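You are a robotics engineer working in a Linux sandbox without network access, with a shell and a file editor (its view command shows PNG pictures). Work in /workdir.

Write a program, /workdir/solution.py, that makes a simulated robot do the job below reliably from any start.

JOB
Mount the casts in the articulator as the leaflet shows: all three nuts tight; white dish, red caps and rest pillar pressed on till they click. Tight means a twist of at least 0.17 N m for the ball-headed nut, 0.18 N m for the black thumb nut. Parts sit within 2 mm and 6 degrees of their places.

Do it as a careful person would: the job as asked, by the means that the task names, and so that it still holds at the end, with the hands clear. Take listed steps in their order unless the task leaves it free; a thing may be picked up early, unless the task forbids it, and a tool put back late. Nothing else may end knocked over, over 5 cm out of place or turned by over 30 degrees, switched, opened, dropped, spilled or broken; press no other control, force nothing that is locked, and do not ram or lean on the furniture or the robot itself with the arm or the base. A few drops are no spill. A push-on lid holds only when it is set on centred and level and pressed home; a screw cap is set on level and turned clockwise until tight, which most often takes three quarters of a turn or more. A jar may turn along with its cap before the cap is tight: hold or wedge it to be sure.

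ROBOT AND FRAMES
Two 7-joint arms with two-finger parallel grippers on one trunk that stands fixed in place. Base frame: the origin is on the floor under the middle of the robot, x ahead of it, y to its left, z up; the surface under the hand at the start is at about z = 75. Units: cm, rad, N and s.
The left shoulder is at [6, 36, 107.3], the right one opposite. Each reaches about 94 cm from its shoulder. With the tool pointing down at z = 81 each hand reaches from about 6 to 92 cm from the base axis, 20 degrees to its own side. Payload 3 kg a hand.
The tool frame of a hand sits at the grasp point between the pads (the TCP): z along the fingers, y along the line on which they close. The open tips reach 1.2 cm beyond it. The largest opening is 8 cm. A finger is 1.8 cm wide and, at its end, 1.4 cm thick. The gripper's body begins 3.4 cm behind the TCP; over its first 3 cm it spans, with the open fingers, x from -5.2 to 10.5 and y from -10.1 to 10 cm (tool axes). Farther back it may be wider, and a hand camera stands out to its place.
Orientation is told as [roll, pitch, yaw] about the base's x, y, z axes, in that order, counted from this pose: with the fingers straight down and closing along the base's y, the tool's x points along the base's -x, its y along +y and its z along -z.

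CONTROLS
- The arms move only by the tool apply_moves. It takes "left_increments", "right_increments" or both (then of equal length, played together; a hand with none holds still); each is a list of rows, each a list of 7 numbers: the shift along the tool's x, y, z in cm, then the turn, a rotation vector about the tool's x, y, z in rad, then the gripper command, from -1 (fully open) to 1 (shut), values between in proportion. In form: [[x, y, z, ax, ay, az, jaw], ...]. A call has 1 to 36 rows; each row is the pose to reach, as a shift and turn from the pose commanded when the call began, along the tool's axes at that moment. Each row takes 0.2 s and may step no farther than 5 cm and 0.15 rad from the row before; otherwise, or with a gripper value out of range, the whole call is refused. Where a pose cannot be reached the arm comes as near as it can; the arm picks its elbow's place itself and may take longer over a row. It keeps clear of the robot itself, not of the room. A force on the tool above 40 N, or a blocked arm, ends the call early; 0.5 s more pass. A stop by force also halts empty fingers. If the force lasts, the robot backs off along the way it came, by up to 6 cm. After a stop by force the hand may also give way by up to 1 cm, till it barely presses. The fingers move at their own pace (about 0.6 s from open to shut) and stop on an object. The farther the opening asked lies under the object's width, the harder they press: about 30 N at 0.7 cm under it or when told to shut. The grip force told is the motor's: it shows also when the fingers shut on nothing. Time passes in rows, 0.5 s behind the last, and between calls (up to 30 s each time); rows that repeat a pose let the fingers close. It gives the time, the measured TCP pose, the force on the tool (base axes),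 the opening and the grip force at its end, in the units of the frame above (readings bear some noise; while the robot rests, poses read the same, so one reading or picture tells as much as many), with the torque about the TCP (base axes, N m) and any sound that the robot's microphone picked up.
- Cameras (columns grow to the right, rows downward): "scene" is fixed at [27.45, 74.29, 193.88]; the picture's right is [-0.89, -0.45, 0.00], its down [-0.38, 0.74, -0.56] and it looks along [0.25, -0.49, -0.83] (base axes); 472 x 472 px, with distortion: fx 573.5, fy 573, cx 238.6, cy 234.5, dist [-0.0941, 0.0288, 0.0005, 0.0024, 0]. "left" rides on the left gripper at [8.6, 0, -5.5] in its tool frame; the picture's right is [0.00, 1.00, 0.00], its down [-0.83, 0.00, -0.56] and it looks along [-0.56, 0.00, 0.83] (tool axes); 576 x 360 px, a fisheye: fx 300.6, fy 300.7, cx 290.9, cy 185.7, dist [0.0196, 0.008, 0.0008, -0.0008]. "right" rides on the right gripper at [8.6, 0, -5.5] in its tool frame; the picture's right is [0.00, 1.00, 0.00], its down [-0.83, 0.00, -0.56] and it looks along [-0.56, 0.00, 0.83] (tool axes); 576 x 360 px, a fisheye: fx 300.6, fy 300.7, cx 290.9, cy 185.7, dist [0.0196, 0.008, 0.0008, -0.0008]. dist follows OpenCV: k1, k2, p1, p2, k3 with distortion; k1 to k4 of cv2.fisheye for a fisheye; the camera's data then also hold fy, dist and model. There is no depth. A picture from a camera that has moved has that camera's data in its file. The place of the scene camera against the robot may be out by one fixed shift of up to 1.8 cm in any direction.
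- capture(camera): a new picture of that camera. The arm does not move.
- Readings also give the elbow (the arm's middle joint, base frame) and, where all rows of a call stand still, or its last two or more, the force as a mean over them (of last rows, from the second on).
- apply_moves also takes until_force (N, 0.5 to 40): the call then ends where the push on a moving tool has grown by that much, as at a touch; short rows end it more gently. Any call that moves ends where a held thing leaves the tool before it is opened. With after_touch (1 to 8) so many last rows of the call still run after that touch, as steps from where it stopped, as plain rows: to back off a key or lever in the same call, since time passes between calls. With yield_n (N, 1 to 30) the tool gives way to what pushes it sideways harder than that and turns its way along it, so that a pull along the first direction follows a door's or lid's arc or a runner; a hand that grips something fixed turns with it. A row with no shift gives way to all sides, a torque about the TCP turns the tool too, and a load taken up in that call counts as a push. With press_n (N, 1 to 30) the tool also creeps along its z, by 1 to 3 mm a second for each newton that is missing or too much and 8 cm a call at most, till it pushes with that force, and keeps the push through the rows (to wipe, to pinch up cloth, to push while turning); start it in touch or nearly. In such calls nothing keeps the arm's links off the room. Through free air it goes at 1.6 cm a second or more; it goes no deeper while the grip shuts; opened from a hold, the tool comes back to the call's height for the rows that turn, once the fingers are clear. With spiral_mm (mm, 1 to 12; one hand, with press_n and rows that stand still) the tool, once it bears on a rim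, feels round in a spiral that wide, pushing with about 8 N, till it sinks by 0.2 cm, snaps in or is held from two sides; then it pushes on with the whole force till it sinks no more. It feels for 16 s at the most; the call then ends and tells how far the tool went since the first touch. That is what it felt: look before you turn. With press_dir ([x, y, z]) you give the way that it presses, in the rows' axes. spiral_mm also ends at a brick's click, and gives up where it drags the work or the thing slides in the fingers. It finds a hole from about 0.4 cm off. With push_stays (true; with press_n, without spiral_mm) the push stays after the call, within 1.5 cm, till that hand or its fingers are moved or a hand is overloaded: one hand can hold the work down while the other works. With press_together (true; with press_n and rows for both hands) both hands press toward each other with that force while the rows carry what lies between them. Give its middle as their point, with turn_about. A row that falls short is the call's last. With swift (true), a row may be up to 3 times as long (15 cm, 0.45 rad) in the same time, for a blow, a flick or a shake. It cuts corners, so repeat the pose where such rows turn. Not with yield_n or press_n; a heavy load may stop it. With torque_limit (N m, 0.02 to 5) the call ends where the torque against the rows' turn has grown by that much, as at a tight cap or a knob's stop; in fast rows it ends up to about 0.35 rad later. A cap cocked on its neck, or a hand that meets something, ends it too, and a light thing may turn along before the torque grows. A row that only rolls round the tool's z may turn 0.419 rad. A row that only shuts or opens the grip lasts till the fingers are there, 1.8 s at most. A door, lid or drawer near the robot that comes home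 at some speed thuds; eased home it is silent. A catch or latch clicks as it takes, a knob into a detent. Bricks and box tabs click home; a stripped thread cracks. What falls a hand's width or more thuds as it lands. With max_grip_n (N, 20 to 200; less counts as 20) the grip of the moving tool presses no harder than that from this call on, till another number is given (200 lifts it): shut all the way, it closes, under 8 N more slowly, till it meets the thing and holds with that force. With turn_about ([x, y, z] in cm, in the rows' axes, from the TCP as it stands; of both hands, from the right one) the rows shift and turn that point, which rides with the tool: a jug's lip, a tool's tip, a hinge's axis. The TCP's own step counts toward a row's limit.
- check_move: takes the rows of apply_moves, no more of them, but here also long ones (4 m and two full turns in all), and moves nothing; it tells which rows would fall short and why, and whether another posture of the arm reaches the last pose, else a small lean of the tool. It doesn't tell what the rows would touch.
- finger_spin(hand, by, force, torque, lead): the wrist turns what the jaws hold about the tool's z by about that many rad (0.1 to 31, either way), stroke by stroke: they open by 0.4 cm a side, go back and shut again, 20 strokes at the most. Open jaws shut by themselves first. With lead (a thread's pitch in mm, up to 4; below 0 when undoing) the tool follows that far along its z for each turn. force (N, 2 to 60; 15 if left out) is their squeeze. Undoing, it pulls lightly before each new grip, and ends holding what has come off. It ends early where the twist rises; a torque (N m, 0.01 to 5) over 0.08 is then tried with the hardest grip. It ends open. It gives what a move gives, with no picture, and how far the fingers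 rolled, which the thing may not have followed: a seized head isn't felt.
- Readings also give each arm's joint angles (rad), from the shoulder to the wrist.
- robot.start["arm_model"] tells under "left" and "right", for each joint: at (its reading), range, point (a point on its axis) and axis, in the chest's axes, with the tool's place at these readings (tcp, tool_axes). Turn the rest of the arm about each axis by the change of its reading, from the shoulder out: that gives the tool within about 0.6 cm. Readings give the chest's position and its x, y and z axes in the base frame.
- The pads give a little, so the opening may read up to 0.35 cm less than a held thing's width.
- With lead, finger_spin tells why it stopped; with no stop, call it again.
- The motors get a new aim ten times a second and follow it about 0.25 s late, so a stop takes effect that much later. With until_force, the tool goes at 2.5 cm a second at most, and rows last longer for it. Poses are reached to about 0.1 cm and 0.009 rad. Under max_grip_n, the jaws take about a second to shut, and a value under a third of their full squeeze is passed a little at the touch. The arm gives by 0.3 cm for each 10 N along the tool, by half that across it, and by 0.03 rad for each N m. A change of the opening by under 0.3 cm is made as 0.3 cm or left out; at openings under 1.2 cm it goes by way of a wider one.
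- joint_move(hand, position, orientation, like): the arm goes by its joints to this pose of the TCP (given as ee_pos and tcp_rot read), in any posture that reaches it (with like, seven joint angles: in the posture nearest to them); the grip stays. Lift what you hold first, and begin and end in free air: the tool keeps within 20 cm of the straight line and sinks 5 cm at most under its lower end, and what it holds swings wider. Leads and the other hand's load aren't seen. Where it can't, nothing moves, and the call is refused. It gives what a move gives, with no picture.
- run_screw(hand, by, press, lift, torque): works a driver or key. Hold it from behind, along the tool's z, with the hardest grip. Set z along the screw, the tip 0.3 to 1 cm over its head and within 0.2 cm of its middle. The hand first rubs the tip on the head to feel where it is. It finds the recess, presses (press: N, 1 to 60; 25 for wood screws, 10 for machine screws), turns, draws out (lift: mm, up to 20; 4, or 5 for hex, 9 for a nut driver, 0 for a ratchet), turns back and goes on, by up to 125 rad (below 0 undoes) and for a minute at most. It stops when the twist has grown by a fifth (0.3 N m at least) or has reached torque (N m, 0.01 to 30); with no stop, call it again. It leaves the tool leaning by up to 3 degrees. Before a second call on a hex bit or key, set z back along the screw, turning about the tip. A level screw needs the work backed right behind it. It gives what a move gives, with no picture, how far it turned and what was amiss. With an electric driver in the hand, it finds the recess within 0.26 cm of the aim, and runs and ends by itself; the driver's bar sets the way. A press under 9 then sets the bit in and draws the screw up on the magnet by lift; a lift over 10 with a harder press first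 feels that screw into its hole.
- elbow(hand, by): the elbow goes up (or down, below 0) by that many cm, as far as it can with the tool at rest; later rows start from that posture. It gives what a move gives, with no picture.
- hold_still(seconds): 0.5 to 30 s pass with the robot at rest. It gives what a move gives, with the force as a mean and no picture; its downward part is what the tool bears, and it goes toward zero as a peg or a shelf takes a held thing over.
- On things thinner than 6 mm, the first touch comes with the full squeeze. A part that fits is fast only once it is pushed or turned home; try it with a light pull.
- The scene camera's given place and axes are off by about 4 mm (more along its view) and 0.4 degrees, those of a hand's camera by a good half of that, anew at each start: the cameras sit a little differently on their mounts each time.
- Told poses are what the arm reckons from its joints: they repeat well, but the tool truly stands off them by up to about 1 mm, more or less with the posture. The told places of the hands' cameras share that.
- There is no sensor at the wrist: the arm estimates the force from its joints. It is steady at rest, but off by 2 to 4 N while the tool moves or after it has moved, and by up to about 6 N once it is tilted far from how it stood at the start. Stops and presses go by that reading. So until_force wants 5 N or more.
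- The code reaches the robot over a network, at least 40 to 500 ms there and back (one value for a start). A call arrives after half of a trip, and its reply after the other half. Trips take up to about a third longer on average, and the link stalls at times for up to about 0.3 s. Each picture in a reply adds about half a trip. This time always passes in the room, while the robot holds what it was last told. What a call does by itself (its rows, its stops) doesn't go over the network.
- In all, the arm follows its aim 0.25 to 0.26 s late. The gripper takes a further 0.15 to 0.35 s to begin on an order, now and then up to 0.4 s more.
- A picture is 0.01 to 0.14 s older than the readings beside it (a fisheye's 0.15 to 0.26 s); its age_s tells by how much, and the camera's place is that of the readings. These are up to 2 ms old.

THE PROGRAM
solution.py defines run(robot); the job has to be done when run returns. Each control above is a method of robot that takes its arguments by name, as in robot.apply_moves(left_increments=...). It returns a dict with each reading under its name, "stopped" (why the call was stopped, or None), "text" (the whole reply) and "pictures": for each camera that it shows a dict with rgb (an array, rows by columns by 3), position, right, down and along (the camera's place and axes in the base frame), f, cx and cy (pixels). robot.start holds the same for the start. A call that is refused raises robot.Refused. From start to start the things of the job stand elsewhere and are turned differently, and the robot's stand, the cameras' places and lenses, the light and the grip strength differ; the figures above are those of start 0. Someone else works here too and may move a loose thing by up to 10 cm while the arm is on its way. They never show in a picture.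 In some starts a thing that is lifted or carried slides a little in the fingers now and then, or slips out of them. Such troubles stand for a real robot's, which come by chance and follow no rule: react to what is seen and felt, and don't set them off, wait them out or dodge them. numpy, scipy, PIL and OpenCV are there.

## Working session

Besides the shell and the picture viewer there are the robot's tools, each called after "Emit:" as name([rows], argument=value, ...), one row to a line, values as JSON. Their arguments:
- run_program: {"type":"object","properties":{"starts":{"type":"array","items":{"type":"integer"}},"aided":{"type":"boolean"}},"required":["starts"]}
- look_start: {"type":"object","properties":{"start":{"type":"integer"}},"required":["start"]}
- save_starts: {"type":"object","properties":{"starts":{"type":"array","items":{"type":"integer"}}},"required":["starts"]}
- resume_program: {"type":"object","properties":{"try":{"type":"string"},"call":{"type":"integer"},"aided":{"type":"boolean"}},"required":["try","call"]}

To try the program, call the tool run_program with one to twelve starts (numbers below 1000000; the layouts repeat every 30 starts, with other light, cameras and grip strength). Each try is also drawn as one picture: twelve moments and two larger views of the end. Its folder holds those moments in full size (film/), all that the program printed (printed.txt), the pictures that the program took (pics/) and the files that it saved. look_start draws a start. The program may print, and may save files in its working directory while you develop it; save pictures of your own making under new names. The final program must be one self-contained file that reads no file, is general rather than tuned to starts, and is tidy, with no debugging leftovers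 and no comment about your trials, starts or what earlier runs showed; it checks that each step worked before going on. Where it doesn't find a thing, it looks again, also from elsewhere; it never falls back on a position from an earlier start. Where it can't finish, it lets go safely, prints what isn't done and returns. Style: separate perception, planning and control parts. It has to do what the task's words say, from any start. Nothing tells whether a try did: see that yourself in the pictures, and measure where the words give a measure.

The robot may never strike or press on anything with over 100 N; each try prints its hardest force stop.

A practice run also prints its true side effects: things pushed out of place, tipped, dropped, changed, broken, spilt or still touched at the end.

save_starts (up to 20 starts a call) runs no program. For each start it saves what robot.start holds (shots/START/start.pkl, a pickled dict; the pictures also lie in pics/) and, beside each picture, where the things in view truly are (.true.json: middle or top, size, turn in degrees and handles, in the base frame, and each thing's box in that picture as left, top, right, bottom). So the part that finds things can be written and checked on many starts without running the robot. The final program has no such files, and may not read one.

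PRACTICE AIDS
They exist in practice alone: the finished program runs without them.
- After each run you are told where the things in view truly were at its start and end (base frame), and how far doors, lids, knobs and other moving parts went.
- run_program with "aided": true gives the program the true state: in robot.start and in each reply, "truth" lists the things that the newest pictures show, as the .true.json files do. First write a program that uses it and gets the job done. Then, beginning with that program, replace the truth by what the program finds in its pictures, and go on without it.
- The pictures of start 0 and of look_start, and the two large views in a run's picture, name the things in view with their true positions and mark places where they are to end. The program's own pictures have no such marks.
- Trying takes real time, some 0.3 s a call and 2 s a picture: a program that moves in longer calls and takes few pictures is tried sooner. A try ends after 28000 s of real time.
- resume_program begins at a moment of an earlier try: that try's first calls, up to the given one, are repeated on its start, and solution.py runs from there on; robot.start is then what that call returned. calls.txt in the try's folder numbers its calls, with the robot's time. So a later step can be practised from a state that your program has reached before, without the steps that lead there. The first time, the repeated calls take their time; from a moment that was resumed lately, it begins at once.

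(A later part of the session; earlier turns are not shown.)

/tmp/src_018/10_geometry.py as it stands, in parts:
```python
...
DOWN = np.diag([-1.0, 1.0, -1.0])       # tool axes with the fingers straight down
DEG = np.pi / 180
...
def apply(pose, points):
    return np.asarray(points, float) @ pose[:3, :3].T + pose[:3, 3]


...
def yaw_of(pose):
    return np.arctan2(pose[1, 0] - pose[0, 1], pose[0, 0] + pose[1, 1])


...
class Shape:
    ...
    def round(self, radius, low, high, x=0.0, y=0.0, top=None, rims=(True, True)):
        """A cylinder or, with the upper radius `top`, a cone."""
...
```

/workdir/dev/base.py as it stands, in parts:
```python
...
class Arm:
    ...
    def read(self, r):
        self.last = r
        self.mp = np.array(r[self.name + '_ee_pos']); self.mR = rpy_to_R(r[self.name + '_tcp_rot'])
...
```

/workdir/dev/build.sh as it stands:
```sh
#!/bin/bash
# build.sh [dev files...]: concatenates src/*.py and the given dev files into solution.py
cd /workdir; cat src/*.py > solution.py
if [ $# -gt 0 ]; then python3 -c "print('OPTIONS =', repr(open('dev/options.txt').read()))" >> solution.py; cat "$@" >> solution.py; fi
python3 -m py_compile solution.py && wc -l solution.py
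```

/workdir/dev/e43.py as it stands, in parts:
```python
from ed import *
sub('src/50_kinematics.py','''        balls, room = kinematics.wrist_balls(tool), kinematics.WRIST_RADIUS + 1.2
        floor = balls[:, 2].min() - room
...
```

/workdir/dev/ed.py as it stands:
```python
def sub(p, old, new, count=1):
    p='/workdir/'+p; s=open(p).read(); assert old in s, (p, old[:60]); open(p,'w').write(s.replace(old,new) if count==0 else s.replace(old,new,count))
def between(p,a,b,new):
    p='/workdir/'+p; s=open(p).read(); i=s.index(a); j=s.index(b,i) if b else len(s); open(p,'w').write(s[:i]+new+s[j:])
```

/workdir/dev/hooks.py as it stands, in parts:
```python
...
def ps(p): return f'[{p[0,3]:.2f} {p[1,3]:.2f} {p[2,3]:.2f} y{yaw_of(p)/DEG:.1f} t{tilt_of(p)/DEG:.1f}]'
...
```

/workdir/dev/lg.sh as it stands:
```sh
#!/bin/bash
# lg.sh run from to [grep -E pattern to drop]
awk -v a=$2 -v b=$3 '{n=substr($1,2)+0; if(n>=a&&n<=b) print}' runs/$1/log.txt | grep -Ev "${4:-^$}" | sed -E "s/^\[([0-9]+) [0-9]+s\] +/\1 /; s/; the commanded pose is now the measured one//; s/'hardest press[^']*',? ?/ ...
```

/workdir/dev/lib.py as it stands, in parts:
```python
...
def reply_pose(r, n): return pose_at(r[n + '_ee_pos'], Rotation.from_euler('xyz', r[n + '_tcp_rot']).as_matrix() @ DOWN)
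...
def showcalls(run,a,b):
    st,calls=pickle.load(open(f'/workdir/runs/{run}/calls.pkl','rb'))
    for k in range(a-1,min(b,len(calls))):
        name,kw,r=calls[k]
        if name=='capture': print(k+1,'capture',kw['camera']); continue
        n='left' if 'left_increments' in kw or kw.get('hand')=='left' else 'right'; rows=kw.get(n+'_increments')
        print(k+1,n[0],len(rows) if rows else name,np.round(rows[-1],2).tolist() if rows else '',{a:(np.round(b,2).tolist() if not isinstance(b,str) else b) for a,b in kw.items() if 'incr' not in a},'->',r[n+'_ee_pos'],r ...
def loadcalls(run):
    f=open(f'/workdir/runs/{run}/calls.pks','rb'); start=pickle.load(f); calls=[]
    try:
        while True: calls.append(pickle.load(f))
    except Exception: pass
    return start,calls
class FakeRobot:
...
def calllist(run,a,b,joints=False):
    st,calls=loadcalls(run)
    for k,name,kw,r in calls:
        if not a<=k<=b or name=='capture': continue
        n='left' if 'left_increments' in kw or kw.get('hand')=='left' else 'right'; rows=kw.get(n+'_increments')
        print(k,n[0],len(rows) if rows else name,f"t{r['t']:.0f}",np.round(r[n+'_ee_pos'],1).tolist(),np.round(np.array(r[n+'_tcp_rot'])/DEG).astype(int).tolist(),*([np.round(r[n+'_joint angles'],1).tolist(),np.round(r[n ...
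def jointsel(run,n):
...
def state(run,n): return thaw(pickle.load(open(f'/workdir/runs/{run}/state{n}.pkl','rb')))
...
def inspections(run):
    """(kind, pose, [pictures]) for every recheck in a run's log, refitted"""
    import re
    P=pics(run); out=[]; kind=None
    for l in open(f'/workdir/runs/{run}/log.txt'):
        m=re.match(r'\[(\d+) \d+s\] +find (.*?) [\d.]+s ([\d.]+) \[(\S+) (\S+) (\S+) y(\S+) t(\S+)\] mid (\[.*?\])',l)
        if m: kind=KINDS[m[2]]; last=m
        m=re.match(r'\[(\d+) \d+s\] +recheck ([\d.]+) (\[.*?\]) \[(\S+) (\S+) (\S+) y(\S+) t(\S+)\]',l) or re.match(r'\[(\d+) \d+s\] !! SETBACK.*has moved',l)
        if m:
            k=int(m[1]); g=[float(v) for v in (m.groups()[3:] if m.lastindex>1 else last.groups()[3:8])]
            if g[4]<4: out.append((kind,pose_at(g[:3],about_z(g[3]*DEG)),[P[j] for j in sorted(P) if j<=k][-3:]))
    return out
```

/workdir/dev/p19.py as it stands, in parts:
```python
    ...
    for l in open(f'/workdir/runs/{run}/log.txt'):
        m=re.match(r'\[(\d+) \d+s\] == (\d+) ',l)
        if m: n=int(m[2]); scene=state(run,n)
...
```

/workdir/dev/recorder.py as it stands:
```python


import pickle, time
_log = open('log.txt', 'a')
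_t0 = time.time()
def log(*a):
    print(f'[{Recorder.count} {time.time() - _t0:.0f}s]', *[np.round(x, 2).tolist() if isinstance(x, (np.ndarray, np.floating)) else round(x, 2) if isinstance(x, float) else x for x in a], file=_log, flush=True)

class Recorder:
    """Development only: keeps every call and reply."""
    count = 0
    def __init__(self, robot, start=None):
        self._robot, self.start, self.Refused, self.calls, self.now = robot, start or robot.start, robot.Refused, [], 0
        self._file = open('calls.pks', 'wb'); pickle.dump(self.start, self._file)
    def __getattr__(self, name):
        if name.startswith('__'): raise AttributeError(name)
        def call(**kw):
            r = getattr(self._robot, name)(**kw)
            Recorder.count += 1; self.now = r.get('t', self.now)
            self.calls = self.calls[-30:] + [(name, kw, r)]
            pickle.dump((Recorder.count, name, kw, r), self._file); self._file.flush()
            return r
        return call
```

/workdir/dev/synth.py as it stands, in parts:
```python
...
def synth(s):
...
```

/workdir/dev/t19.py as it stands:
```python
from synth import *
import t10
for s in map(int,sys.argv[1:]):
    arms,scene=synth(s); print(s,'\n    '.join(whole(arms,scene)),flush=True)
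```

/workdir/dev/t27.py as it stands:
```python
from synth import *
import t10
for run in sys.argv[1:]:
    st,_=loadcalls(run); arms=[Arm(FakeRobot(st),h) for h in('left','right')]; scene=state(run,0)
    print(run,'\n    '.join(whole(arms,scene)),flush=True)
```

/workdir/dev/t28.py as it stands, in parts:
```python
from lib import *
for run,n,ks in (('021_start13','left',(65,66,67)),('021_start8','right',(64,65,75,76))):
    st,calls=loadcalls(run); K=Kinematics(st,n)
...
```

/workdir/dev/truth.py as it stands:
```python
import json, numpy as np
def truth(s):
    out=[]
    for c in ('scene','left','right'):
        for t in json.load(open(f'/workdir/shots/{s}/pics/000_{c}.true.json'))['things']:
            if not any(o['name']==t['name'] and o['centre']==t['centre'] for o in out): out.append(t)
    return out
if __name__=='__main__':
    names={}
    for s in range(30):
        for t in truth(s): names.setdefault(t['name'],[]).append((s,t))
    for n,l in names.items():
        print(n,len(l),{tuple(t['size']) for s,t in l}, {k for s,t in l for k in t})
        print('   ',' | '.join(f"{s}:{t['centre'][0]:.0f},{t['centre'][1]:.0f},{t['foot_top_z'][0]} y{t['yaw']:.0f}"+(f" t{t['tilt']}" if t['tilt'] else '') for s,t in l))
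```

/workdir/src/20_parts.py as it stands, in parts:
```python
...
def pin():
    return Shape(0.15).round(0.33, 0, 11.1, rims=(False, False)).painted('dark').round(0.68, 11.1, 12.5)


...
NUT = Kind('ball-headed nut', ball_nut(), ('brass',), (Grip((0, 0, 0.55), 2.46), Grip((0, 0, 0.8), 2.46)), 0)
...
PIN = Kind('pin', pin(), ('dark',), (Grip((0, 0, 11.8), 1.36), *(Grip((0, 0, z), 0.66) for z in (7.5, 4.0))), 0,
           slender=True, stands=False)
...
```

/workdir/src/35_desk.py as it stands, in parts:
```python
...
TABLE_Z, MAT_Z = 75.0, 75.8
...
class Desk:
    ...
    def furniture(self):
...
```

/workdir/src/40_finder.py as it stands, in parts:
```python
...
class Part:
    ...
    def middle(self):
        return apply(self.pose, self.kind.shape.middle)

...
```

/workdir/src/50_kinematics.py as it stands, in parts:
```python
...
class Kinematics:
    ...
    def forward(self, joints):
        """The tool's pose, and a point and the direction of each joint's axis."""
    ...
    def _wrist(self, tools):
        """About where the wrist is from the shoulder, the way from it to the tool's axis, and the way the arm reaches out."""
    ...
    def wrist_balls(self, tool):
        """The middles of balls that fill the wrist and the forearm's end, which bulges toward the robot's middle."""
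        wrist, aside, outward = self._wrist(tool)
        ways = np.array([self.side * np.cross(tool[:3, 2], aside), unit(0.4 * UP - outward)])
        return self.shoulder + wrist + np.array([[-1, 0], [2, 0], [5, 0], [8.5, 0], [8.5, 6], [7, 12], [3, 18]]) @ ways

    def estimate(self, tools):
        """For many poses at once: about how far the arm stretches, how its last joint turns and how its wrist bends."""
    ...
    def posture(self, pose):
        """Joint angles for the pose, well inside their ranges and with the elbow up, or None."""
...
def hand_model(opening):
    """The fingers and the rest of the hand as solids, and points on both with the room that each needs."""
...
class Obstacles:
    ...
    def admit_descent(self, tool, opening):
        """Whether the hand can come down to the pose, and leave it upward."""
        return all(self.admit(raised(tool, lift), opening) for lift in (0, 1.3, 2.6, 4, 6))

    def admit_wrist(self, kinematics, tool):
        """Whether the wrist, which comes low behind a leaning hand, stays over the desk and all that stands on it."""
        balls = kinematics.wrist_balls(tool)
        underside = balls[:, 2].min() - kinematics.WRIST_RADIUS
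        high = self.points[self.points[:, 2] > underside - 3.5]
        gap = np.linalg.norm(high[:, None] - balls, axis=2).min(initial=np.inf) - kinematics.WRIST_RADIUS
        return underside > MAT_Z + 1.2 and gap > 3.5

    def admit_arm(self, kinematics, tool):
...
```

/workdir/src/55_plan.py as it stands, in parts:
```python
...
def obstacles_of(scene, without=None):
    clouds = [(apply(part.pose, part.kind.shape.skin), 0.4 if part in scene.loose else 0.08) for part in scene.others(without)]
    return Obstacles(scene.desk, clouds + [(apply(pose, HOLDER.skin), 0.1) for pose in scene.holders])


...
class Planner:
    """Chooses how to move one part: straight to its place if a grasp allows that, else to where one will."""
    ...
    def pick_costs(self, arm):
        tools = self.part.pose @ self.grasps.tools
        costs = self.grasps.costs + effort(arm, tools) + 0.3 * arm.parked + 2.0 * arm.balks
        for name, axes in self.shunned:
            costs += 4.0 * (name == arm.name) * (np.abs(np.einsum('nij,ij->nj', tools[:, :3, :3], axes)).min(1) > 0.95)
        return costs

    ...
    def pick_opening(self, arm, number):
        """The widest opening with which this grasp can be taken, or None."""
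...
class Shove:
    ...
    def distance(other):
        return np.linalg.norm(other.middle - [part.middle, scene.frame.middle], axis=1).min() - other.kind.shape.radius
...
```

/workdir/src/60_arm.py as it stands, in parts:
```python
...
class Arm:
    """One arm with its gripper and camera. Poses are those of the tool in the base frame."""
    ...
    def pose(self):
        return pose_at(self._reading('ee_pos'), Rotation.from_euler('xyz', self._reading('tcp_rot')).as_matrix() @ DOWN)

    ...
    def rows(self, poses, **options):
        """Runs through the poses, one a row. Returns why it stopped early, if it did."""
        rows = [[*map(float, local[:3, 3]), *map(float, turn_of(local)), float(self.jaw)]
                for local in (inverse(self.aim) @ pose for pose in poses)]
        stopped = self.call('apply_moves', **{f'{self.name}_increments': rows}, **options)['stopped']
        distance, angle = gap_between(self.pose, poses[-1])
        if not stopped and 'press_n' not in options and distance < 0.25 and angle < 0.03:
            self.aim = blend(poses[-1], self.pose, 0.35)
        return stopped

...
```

```bash
cd /workdir/dev; export OMP_NUM_THREADS=1 OPENBLAS_NUM_THREADS=1; (timeout 550 python3 t19.py $(seq 0 14) > /tmp/a.txt 2>&1) & (timeout 550 python3 t19.py $(seq 15 29) > /tmp/b.txt 2>&1); wait; cat /tmp/a.txt /tmp/b.txt | grep -E "^[0-9]|NO|shove|clear|\|.*\|.*\|" | sed -E 's/^([0-9]+) (aside|frame).*/\1/' | cut -c1-150 | grep -E "NO|shove|clear|\|.*\|.*\||Error"; cat /tmp/a.txt /tmp/b.txt | grep -cE "^[0-9]"
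```

```text
5 red cap [70, -16]: r 0/0 z0.1 t180@58,-19 | r -30/52 z-0.3 t90@49,-15 | r -30/52 z1.4 t0@49,-16 | r 0/0 z1.5 19s
    ball-head [94, -37]: NONE 2s
    upper fra [88, -26]: clear pin [ 62. -26.] | r 8/8 z1.5 1s
    ball-head [93, -37]: clear pin [ 58. -26.] | r 38/38 z1.8 t0@78,-48 | r 0/0 z1.4 3s
30
```

```bash
cd /workdir/dev; export OMP_NUM_THREADS=1 OPENBLAS_NUM_THREADS=1; cat /tmp/a.txt /tmp/b.txt | awk '/^[0-9]/{s=$1} /NONE|93, -37/{print s": "$0}' | cut -c1-200; grep -A6 "^8 " /tmp/a.txt | cut -c1-150; python3 t27.py 022_start98 | cut -c1-150; python3 sm.py 022_start98 | cut -c1-400
```

```text
8:     ball-head [94, -37]: NONE 2s
20:     ball-head [93, -37]: clear pin [ 58. -26.] | r 38/38 z1.8 t0@78,-48 | r 0/0 z1.4 3s
8 frame
    ball-head [94, -37]: NONE 2s
9 frame
    upper fra [84, -39]: r 8/8 z1.5 t0@53,20 | l 0/0 z1.4 0s
10 frame
11 aside upper frame
    aside red cap
022_start98 ball-head [94, -37]: clear pin [63. 15.] | r 38/38 z1.8 t0@59,-37 | r 0/0 z1.4 3s
    rest pill [56, -28]: r 45/-38 z3.2 t0@59,-35 | r 0/0 z3.2 1s
022_start98 [634 3294s scene[] |0@55 spiral snap |1@80 
  !!92 'post has slipped out of fingers')
 |2@118 |3@139 |4@160 s12.5 s12.5 T10.0 |5@195 stop STOP215(stopped in row 7 (right hand): the held thing left the ) 
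  !!215 'right arm stopped on its way (stopped in row 7 (right hand): held thing left tool; commanded pose is now meas
 stop s12.5 s12.5 s12.5 s12.5 T0.02 |6@273 |7@294 |8@316 STOP328(stopped in row 13 (left hand): the held thing left the ) 
  !!328 'left arm stopped on its way (stopped in row 13 (left hand): held thing left tool; commanded pose is now measu
 |9@356 spiral spiral spiral |10@389 |11@410 |12@432 stop lowfind437:0.02 |13@458 s12.5 s12.5 T9.36 T0.47 |14@511 snap |15@534 snap |16@557 stop JJ STOP572(stopped in row 14 (right hand): the held thing left the) 
  !!572 'right arm stopped on its way (stopped in row 14 (right hand): held thing left tool; commanded pose is now mea
 stop JJJJ snap p27 |17@620 |finished@634
```

```bash
cd /workdir/dev; export OMP_NUM_THREADS=1 OPENBLAS_NUM_THREADS=1; cat > t46.py <<'E'
from lib import *
import re
for run in sorted(glob.glob('/workdir/runs/02[0235]*')):
    run=run.split('/')[-1]; st,calls=loadcalls(run); K={h:Arm(FakeRobot(st),h).kinematics for h in('left','right')}
    marks=[(int(m[1]),int(m[2])) for m in re.finditer(r'\[(\d+) \d+s\] == (\d+)',open(f'/workdir/runs/{run}/log.txt').read())]
    for (a,n),(b,_) in zip(marks,marks[1:]):
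        obs=obstacles_of(state(run,n)); P=obs.points[obs.points[:,2]>82]; best=None
        if not len(P): continue
        for k,name,kw,r in calls:
            if a<k<=b and name=='apply_moves':
                h='left' if 'left_increments' in kw else 'right'; tool=reply_pose(r,h); d=np.linalg.norm(P[:,None]-K[h].wrist_balls(tool),axis=2)
                if best is None or d.min()<best[0]:
                    piv=K[h].forward(np.array(r[h+'_joint angles']))[1]
                    best=(d.min(),k,h,d.min(0).argmin(),K[h].estimate(tool)[0].round(),np.linalg.norm(piv[5]-K[h].shoulder-K[h]._wrist(tool)[0]).round(1),P[d.min(1).argmin()].round())
        if best and best[0]<9.5: print(run,n,'gap %.1f'%(best[0]-5),*best[1:])
E
python3 t46.py
```

```text
020_start13 0 gap 3.0 65 right 1 70.0 1.2 [ 77. -30.  88.]
020_start14 4 gap 2.2 238 right 3 69.0 0.4 [67. -4. 85.]
020_start16 16 gap 3.1 589 right 3 56.0 3.4 [55. -8. 87.]
020_start9 11 gap 3.8 344 right 0 67.0 0.8 [ 72. -41.  88.]
020_start9 16 gap 3.9 505 right 3 65.0 1.6 [68. -5. 88.]
022_start103 0 gap 3.0 65 right 1 69.0 0.4 [ 77. -31.  88.]
022_start98 5 gap -1.5 227 right 0 71.0 2.7 [ 77. -40.  88.]
022_start98 12 gap 3.0 447 right 3 62.0 1.4 [57. -1. 88.]
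023_start103 0 gap 2.9 102 right 1 69.0 0.4 [ 77. -31.  88.]
023_start110 5 gap -1.5 275 right 0 69.0 2.5 [ 76. -38.  88.]
023_start93 4 gap 4.0 176 right 0 69.0 0.9 [ 73. -31.  88.]
025_start108 11 gap 3.1 351 right 0 70.0 1.4 [ 76. -28.  88.]
025_start113 15 gap 4.4 490 right 3 53.0 3.7 [50. -5. 89.]
025_start92 13 gap 4.0 466 right 0 60.0 0.4 [53.  3. 90.]
025_start92 16 gap 2.8 681 left 0 57.0 2.8 [53.  2. 90.]
025_start94 14 gap 3.4 505 left 0 53.0 2.7 [54.  9. 90.]
```

```bash
cd /workdir/dev; export OMP_NUM_THREADS=1 OPENBLAS_NUM_THREADS=1; cat > e44.py <<'E'
from ed import *
sub('src/50_kinematics.py','''        return underside > MAT_Z + 1.2 and gap > 3.5
''','''        return underside > MAT_Z + 1.2 and gap > np.interp(kinematics.estimate(tool)[0], (60, 69), (3.5, 1.2))
''')
sub('src/50_kinematics.py','''        """Whether the wrist, which comes low behind a leaning hand, stays over the desk and all that stands on it."""
''','''        """Whether the wrist, which comes low behind a leaning hand, stays over the desk and all that stands on it.

        The more the arm is bent, the more the wrist's place depends on the elbow's.
        """
''')
E
python3 e44.py; python3 t19.py 8 20 | cut -c1-150; python3 t27.py 022_start98 023_start110 | cut -c1-150
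```

```text
8 frame
    ball-head [94, -37]: NONE 2s
20 frame
    ball-head [93, -37]: clear pin [ 58. -26.] | r 38/38 z1.8 t0@78,-48 | r 0/0 z1.4 2s
022_start98 ball-head [94, -37]: clear pin [63. 15.] | r 38/38 z1.8 t0@59,-37 | r 0/0 z1.4 3s
    rest pill [56, -28]: r 45/-38 z3.2 t0@59,-35 | r 0/0 z3.2 1s
023_start110 aside blue cast
    ball-head [93, -37]: clear pin [64. 18.] | r 30/22 z1.6 t0@79,-51 | r 0/0 z1.4 2s
    thumb nut [49, -34]: r 4/22 z1.5 t0@53,-30 | r 0/0 z1.5 0s
    rest pill [55, -40]: r 0/-0 z2.9 t90@61,-25 | r 45/-38 z3.2 t0@61,-27 | r 0/-0 z3.2 1s
```

```bash
cd /workdir/dev; export OMP_NUM_THREADS=1 OPENBLAS_NUM_THREADS=1; cat > t47.py <<'E'
from synth import *
def report(tag,arms,scene):
    nut=max([p for p in scene.loose if p.kind is NUT],key=lambda p:p.middle[0]); pin=[p for p in scene.loose if p.kind is PIN][0]
    print(tag,ps(nut.pose),'pin',ps(pin.pose),'desk',round(scene.desk.front,1),round(scene.desk.right,1),'sh',arms[1].kinematics.shoulder.round(1),[(p.kind.name,p.middle[:2].round()) for p in scene.loose if p is not nut and np.linalg.norm(p.middle-nut.middle)<16])
    for sc,t in((scene,'all'),(replace(scene,loose=[p for p in scene.loose if p is not pin]),'nopin')):
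        P=Planner(arms,sc,nut); c=P.pick_costs(arms[1]); idx=np.argsort(c)[:np.isfinite(c).sum()]
        ok=[k for k in idx if P.pick_opening(arms[1],k)]
        T=nut.pose@P.grasps.tools[idx]
        print(' ',t,len(idx),'ok',len(ok),'descent',sum(P.obstacles.admit_descent(x,3.2) for x in T),'wrist',sum(P.obstacles.admit_wrist(arms[1].kinematics,x) for x in T),'ik',sum(arms[1].kinematics.posture(x) is not None for x in T),[round(c[k],1) for k in ok[:3]])
report('synth8',*synth(8)); report('synth20',*synth(20))
for run in('022_start98','021_start8','023_start110'):
    st,_=loadcalls(run); report(run,[Arm(FakeRobot(st),h) for h in('left','right')],state(run,0))
E
python3 t47.py;  W=200 ./lg.sh 022_start98 195 273 'frame|hover|find|held|seat' | head -20
```

```text
synth8 [93.90 -37.10 75.00 y100.0 t0.0] pin [77.50 -40.50 75.80 y-90.0 t0.0] desk 44.7 -64.7 sh [  6.  -36.  107.3] [('thumb nut', array([ 80., -31.]))]
  all 18 ok 0 descent 0 wrist 0 ik 17 []
  nopin 18 ok 0 descent 0 wrist 12 ik 17 []
synth20 [92.60 -36.80 75.00 y92.0 t0.0] pin [77.30 -38.00 75.80 y-89.0 t0.0] desk 44.7 -62.2 sh [  6.  -36.  107.3] []
  all 65 ok 0 descent 4 wrist 1 ik 64 []
  nopin 65 ok 9 descent 9 wrist 62 ik 64 [np.float64(8.0), np.float64(8.3), np.float64(8.7)]
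022_start98 [93.61 -37.14 75.00 y-94.3 t0.0] pin [77.29 -40.50 75.85 y-66.8 t0.2] desk 44.0 -64.9 sh [  6.  -36.  107.3] [('thumb nut', array([ 80., -31.]))]
  all 30 ok 0 descent 3 wrist 0 ik 29 []
  nopin 30 ok 2 descent 5 wrist 18 ik 29 [np.float64(9.3), np.float64(12.5)]
021_start8 [64.97 -36.19 75.86 y-91.8 t0.0] pin [77.18 -40.62 75.81 y-98.8 t1.0] desk 44.3 -64.6 sh [  6.  -36.  107.3] [('upper frame', array([ 68., -20.])), ('pin', array([ 77., -41.])), ('thumb nut', array([ 80., -31.])), ('ball-headed nut', array([ 55., -37.])), ('white dish', array([ 65., -42.])), ('rest pillar', array([ 57., -28.]))]
  all 4038 ok 982 descent 1006 wrist 3996 ik 3638 [np.float64(0.8), np.float64(0.8), np.float64(0.8)]
  nopin 4038 ok 1040 descent 1064 wrist 3996 ik 3638 [np.float64(0.8), np.float64(0.8), np.float64(0.8)]
023_start110 [92.73 -37.16 75.08 y-91.1 t0.0] pin [77.20 -38.35 75.98 y-166.7 t1.3] desk 44.3 -64.9 sh [  6.  -36.  107.3] []
  all 80 ok 0 descent 2 wrist 1 ik 75 []
  nopin 80 ok 9 descent 11 wrist 68 ik 75 [np.float64(6.1), np.float64(7.9), np.float64(8.3)]awk: fatal: cannot open file `runs/022_start98/log.txt' for reading: No such file or directory
```

```bash
cd /workdir; export OMP_NUM_THREADS=1 OPENBLAS_NUM_THREADS=1; W=200 dev/lg.sh 022_start98 195 250 'frame|hover|held|seat' | head -30; cd dev; cat >> t47.py <<'E'
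arms,scene=synth(8); nut=max([p for p in scene.loose if p.kind is NUT],key=lambda p:p.middle[0]); sc=replace(scene,loose=[p for p in scene.loose if p.kind is not PIN])
P=Planner(arms,sc,nut); K=arms[1].kinematics; T=nut.pose@P.grasps.tools; st=K.estimate(T)[0]; lean=np.arccos(-T[:,2,2])/DEG
f,r,pts,room=hand_model(3.2)
for k in np.argsort(st):
    if lean[k]<50 and st[k]<72.3:
        d=scene.desk.furniture.distance(apply(T[k],pts))-room
        if d.min()>-.25: print('lean %.0f yaw %.0f stretch %.1f'%(lean[k],yaw_of(T[k][:3,:3]@DOWN.T)/DEG,st[k]),P.grasps.tools[k][:3,3].round(2),'floor %.2f'%d.min(),pts[d.argmin()].round(1),P.obstacles.admit_descent(T[k],3.2),P.obstacles.admit_wrist(K,T[k]),K.posture(T[k]) is not None,round(P.pick_costs(arms[1])[k],1))
E
python3 t47.py | tail -n +16 | head -30
```

```text
195 mounted 0.72 n134 g-0.3 [-4.61 5.62 9.33 y-180 t0.5] meant [-4.59 5.60 9.38 y180 t0] [([-4.54,5.63,10.85],-155,0)]
195 == 5 ball-headed nut t 505.6
195 plan none 0.0s
195 plan none 0.3s
195 plan none 0.0s
199 find ball-headed nut 0.7s 0.61 [93.91 -37.10 75.06 y-88 t0] mid [93.91,-37.1,76.49] 0.31 [([93.9,-37.1,76.4],100,0)]
199 plan none 0.0s
199 plan none 0.1s
199 plan none 0.0s
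199 plan none 0.0s
199 plan none 0.2s
199 plan none 0.0s
203 find ball-headed nut 0.8s 0.55 [93.92 -37.08 75.00 y-94.9 t0.1] mid [93.92,-37.08,76.43] 0.06 [([93.9,-37.1,76.4],100,0)]
203 plan none 0.0s
203 plan none 0.1s
203 plan none 0.0s
203 plan none 0.0s
203 plan none 0.2s
203 plan none 0.0s
203 plan none 0.0s
203 plan none 0.2s
203 plan none 0.0s
203 plan none 0.0s
203 plan none 0.2s
203 plan none 0.0s
203 plan none 0.0s
203 plan none 0.2s
203 plan none 0.0s
203 plan none 0.0s
203 plan none 0.2s
lean 45 yaw -170 stretch 69.9 [0.   0.65 1.45] floor -0.17 [-0.9 -3.1  1.2] False True False inf
lean 45 yaw -170 stretch 70.1 [0.  0.3 1.8] floor 0.18 [-0.9 -3.1  1.2] True True False inf
lean 45 yaw -170 stretch 70.2 [0.   0.3  1.55] floor -0.07 [-0.9 -3.1  1.2] False True False inf
lean 45 yaw -170 stretch 70.2 [0.   0.28 1.51] floor -0.12 [-0.9 -3.1  1.2] False True False inf
lean 45 yaw -155 stretch 70.4 [-0.17  0.63  1.45] floor -0.17 [-0.9 -3.1  1.2] False True True inf
lean 38 yaw -170 stretch 70.5 [0.   0.56 1.53] floor -0.11 [-0.9 -3.1  1.2] False True False inf
lean 38 yaw -170 stretch 70.5 [0.   0.49 1.43] floor -0.21 [-0.9 -3.1  1.2] False True False inf
lean 45 yaw -155 stretch 70.6 [-0.08  0.29  1.8 ] floor 0.18 [-0.9 -3.1  1.2] True True True inf
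lean 45 yaw -155 stretch 70.7 [-0.08  0.29  1.55] floor -0.07 [-0.9 -3.1  1.2] False True True inf
lean 45 yaw -155 stretch 70.7 [-0.07  0.27  1.51] floor -0.12 [-0.9 -3.1  1.2] False True True inf
lean 38 yaw -170 stretch 70.7 [0.   0.16 1.83] floor 0.18 [  2.3 -10.1  -3.5] True True False inf
lean 38 yaw -170 stretch 70.8 [0.   0.19 1.54] floor -0.10 [-0.9 -3.1  1.2] False True False inf
lean 38 yaw -170 stretch 70.8 [0.   0.16 1.58] floor -0.06 [-0.9 -3.1  1.2] False True False inf
lean 38 yaw -155 stretch 71.1 [-0.14  0.54  1.53] floor -0.11 [-0.9 -3.1  1.2] False True False inf
lean 38 yaw -155 stretch 71.2 [-0.13  0.47  1.43] floor -0.21 [-0.9 -3.1  1.2] False True False inf
lean 38 yaw -155 stretch 71.4 [-0.04  0.16  1.83] floor 0.19 [-0.9 -3.1  1.2] True True False inf
lean 38 yaw -155 stretch 71.4 [-0.05  0.18  1.54] floor -0.10 [-0.9 -3.1  1.2] False True False inf
lean 38 yaw -155 stretch 71.4 [-0.04  0.16  1.58] floor -0.06 [-0.9 -3.1  1.2] False True False inf
lean 30 yaw -170 stretch 71.5 [0.   0.46 1.6 ] floor -0.03 [-0.9 -3.1  1.2] False True False inf
lean 30 yaw 10 stretch 71.5 [0.   0.46 1.6 ] floor -0.23 [10.6  2.  -4.9] False True False inf
lean 30 yaw 10 stretch 71.6 [0.   0.4  1.49] floor -0.17 [10.6  2.  -4.9] False True False inf
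lean 30 yaw -170 stretch 71.6 [0.   0.4  1.49] floor -0.14 [-0.9 -3.1  1.2] False True False inf
lean 45 yaw -140 stretch 71.8 [-0.33  0.56  1.45] floor -0.17 [-0.9 -3.1  1.2] False True False inf
lean 30 yaw 10 stretch 71.8 [0.   0.03 1.85] floor 0.07 [-2.3 10.1 -3.5] True True False inf
lean 30 yaw -170 stretch 71.8 [0.   0.03 1.85] floor 0.07 [  2.3 -10.1  -3.5] True True False inf
lean 30 yaw -170 stretch 71.9 [0.   0.09 1.56] floor -0.08 [-0.9 -3.1  1.2] False True False inf
lean 30 yaw 10 stretch 71.9 [0.   0.09 1.56] floor -0.08 [ 0.9 -3.1  1.2] False True False inf
lean 30 yaw -170 stretch 71.9 [0.   0.03 1.6 ] floor -0.03 [-0.9 -3.1  1.2] False True False inf
lean 30 yaw 10 stretch 71.9 [0.   0.03 1.6 ] floor -0.03 [ 0.9 -3.1  1.2] False True False inf
lean 45 yaw -140 stretch 71.9 [-0.15  0.26  1.8 ] floor 0.18 [-0.9 -3.1  1.2] True True False inf
```

```bash
cd /workdir; W=200 dev/lg.sh 022_start98 203 262 'frame|hover|held|seat|plan none' | head -24;  W=200 dev/lg.sh 023_start110 215 290 'frame|hover|held|seat|plan none' | head -20
```

```text
203 find ball-headed nut 0.8s 0.55 [93.92 -37.08 75.00 y-94.9 t0.1] mid [93.92,-37.08,76.43] 0.06 [([93.9,-37.1,76.4],100,0)]
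203 plan 0.1s right stop [58.95 -37.40 75.80 y-180 t0]->[58.95 -37.40 75.80 y-180 t0] open 4.26 at [-0,-0.16,1.83] lean 37.53 37.5 yaw 175.06 90.0
203 plan 0.2s right stop [62.82 15.00 76.13 y30 t82.5]->[62.86 14.98 76.13 y30 t87.5] open 3.16 at [0.11,-0.18,12.01] lean 44.85 37.5 yaw 53.15 150.0
207 find pin 0.4s 0.57 [77.53 -40.43 75.80 y-66.5 t0.1] mid [77.52,-40.42,82.05] 0.23 [([77.5,-40.5,82.1],-90,0)]
207 plan 0.2s right stop [62.82 15.00 76.13 y0 t82.5]->[62.86 14.98 76.13 y0 t87.5] open 3.16 at [0.16,-0.09,12.04] lean 37.45 45 yaw 83.57 150.0
209 recheck 0.57 [77.51,-40.43,82.05] [77.53 -40.43 75.80 y-64.3 t0.2]
212 lower False [-0.01,0.01,0.02] [-0.1,0.1,-0.1]  [1.5,-3.4,-1.7]
214 picked 1.29 26.8 hold-plan [0.01,-0.02,0.02] [0,-0.1,-0.1]
218 plan 0.2s right stop [58.95 -37.40 75.80 y-180 t0]->[58.95 -37.40 75.80 y-180 t0] open 4.26 at [-0,-0.16,1.83] lean 37.53 37.5 yaw 175.06 90.0
222 find ball-headed nut 0.7s 0.62 [93.95 -37.14 75.00 y-83.8 t0.1] mid [93.94,-37.14,76.43] 0.07 [([93.9,-37.1,76.4],100,0)]
222 plan 0.1s right stop [58.95 -37.40 75.80 y-165 t0]->[58.95 -37.40 75.80 y-165 t0] open 4.26 at [-0.04,-0.16,1.83] lean 37.51 37.5 yaw 171.2 90.0
224 recheck 0.62 [93.95,-37.16,76.43] [93.95 -37.16 75.00 y-81.8 t0]
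227 lower False [0.02,-0.02,-0.05] [0.2,-0.1,-0.2]  [0.1,0.1,-1.6]
229 picked 2.36 27.1 hold-plan [-0.01,0.01,-0.05] [-0.1,-0.2,-0.2]
231 lower True [-0.01,-0.05,0.8] [-0.3,-0,0.2] [36.90 -10.49 0.82 y-84.8 t0.2] [-1.7,-0.3,-1.3]
233 plan 0.0s right direct open 4.26 at [0,0,1.35] lean 0 0.11 yaw 30 -169.97
237 find ball-headed nut 1.1s 0.47 [59.00 -37.31 75.80 y-169.4 t0] mid [59,-37.31,77.23] 0.1 [([59,-37.4,77.2],16,0)]
237 plan 0.0s right direct open 4.26 at [0,0,1.35] lean 0.01 0.11 yaw -49.37 -169.97
239 recheck 0.47 [59,-37.31,77.23] [59.00 -37.31 75.80 y-169.4 t0]
242 lower False [-0.01,-0.01,-0.04] [0,0,0]  [-0.5,1,-2.8]
244 picked 2.41 26.5 hold-plan [-0.01,0,-0.04] [-0,-0,0]
251 lower True [0.08,0.03,1.24] [-0.1,-0.2,0.1] [4.59 5.66 10.22 y150.1 t0.2] [-1.3,-1.4,-0.3]
252 press 7 [] None [4.58 5.63 10.22 y150.1 t0.4] 86.46 [-1.7,-2.4,6.7] [0.3,-0.11,0.05] []
253 press 7 ['torque_limit'] None [4.42 5.52 10.09 y-50.4 t0.8] 86.33 [-1.3,0.5,5.7] [0.05,-0.17,-0.05] []
215 joint_move None None [41.35 13.97 11.77 y169.6 t0.4] 2.39 [0.9,-0.4,-1.2]
216 joint_move None None [41.30 14.01 11.79 y169.6 t0.2] 2.39 [-0.8,-1.2,-1.1]
223 lower True [0.01,-0.03,1.14] [0.1,-0.3,-0.1] [-4.58 5.61 10.12 y74.9 t0.3] [-0.9,-0.9,2]
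224 press 7 [] None [-4.62 5.58 10.12 y74.9 t0.2] 86.54 [-1.7,-2.6,6.9] [0.28,0.15,-0.02] []
225 press 7 ['torque_limit'] None [-4.72 5.60 9.99 y-125.5 t0.5] 86.41 [0.3,0.1,6.1] [0.26,-0.13,0.21] []
231 finger_spin None 12.57 [-4.62 5.52 10.87 y59.8 t0.5] 3.86 [-0.7,-0.4,0.6]
233 finger_spin None 12.57 [-4.63 5.58 10.89 y59.6 t0.8] 3.85 [-0.4,0.1,-0.5]
235 finger_spin None 12.57 [-4.63 5.57 11.02 y60.6 t0.3] 3.82 [0.2,-1.3,-1.8]
237 finger_spin None 12.57 [-4.62 5.66 11.12 y60.2 t0.8] 3.71 [0.5,-0.3,-0.7]
239 finger_spin the twist at the wrist rose to the torque asked for 0.33 [-4.67 5.53 11.13 y-137.6 t0.2] 3.82 [-0.5,-1.4,-0.3]
242 mounted 0.69 n143 g0.1 [-4.53 5.61 9.39 y75 t0.7] meant [-4.61 5.59 9.38 y75 t0] [([-4.65,5.47,10.86],153,0)]
242 == 5 ball-headed nut t 712.5
246 find ball-headed nut 0.7s 0.53 [92.63 -36.90 75.00 y-93.3 t0.1] mid [92.63,-36.9,76.43] 0.29 [([92.6,-36.8,76.4],92,0)]
250 find ball-headed nut 0.7s 0.52 [92.66 -36.90 75.00 y-93.7 t0] mid [92.66,-36.9,76.43] 0.04 [([92.6,-36.8,76.4],92,0)]
250 plan 0.1s right stop [66.75 -31.40 75.80 y-150 t0]->[66.75 -31.40 75.80 y-150 t0] open 4.26 at [-0,-0.16,1.83] lean 37.49 37.5 yaw 176.27 120.0
250 plan 0.3s right stop [63.75 -26.70 76.13 y15 t82.5]->[63.75 -26.66 76.13 y15 t87.5] open 3.16 at [0.05,0.2,12.01] lean 43.72 37.5 yaw 88.48 -90.0
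254 find pin 0.4s 0.59 [77.37 -38.25 75.81 y-166.2 t1.7] mid [77.29,-38.08,82.06] 0.25 [([77.3,-38,82.1],-89,1)]
254 plan 0.2s right stop [63.75 -26.70 76.13 y30 t82.5]->[63.75 -26.66 76.13 y30 t87.5] open 3.16 at [0.11,0.18,12.01] lean 43.58 37.5 yaw 85.36 -90.0
256 recheck 0.59 [77.29,-38.09,82.06] [77.35 -38.26 75.81 y-145.1 t1.7]
259 lower False [-0.02,0.08,0.02] [-0,-0.2,0.1]  [-0.2,-1.9,0.3]
```

```bash
cd /workdir; cat dev/options.txt; dev/build.sh dev/recorder.py dev/hooks.py
```

```text
3029 solution.py
```

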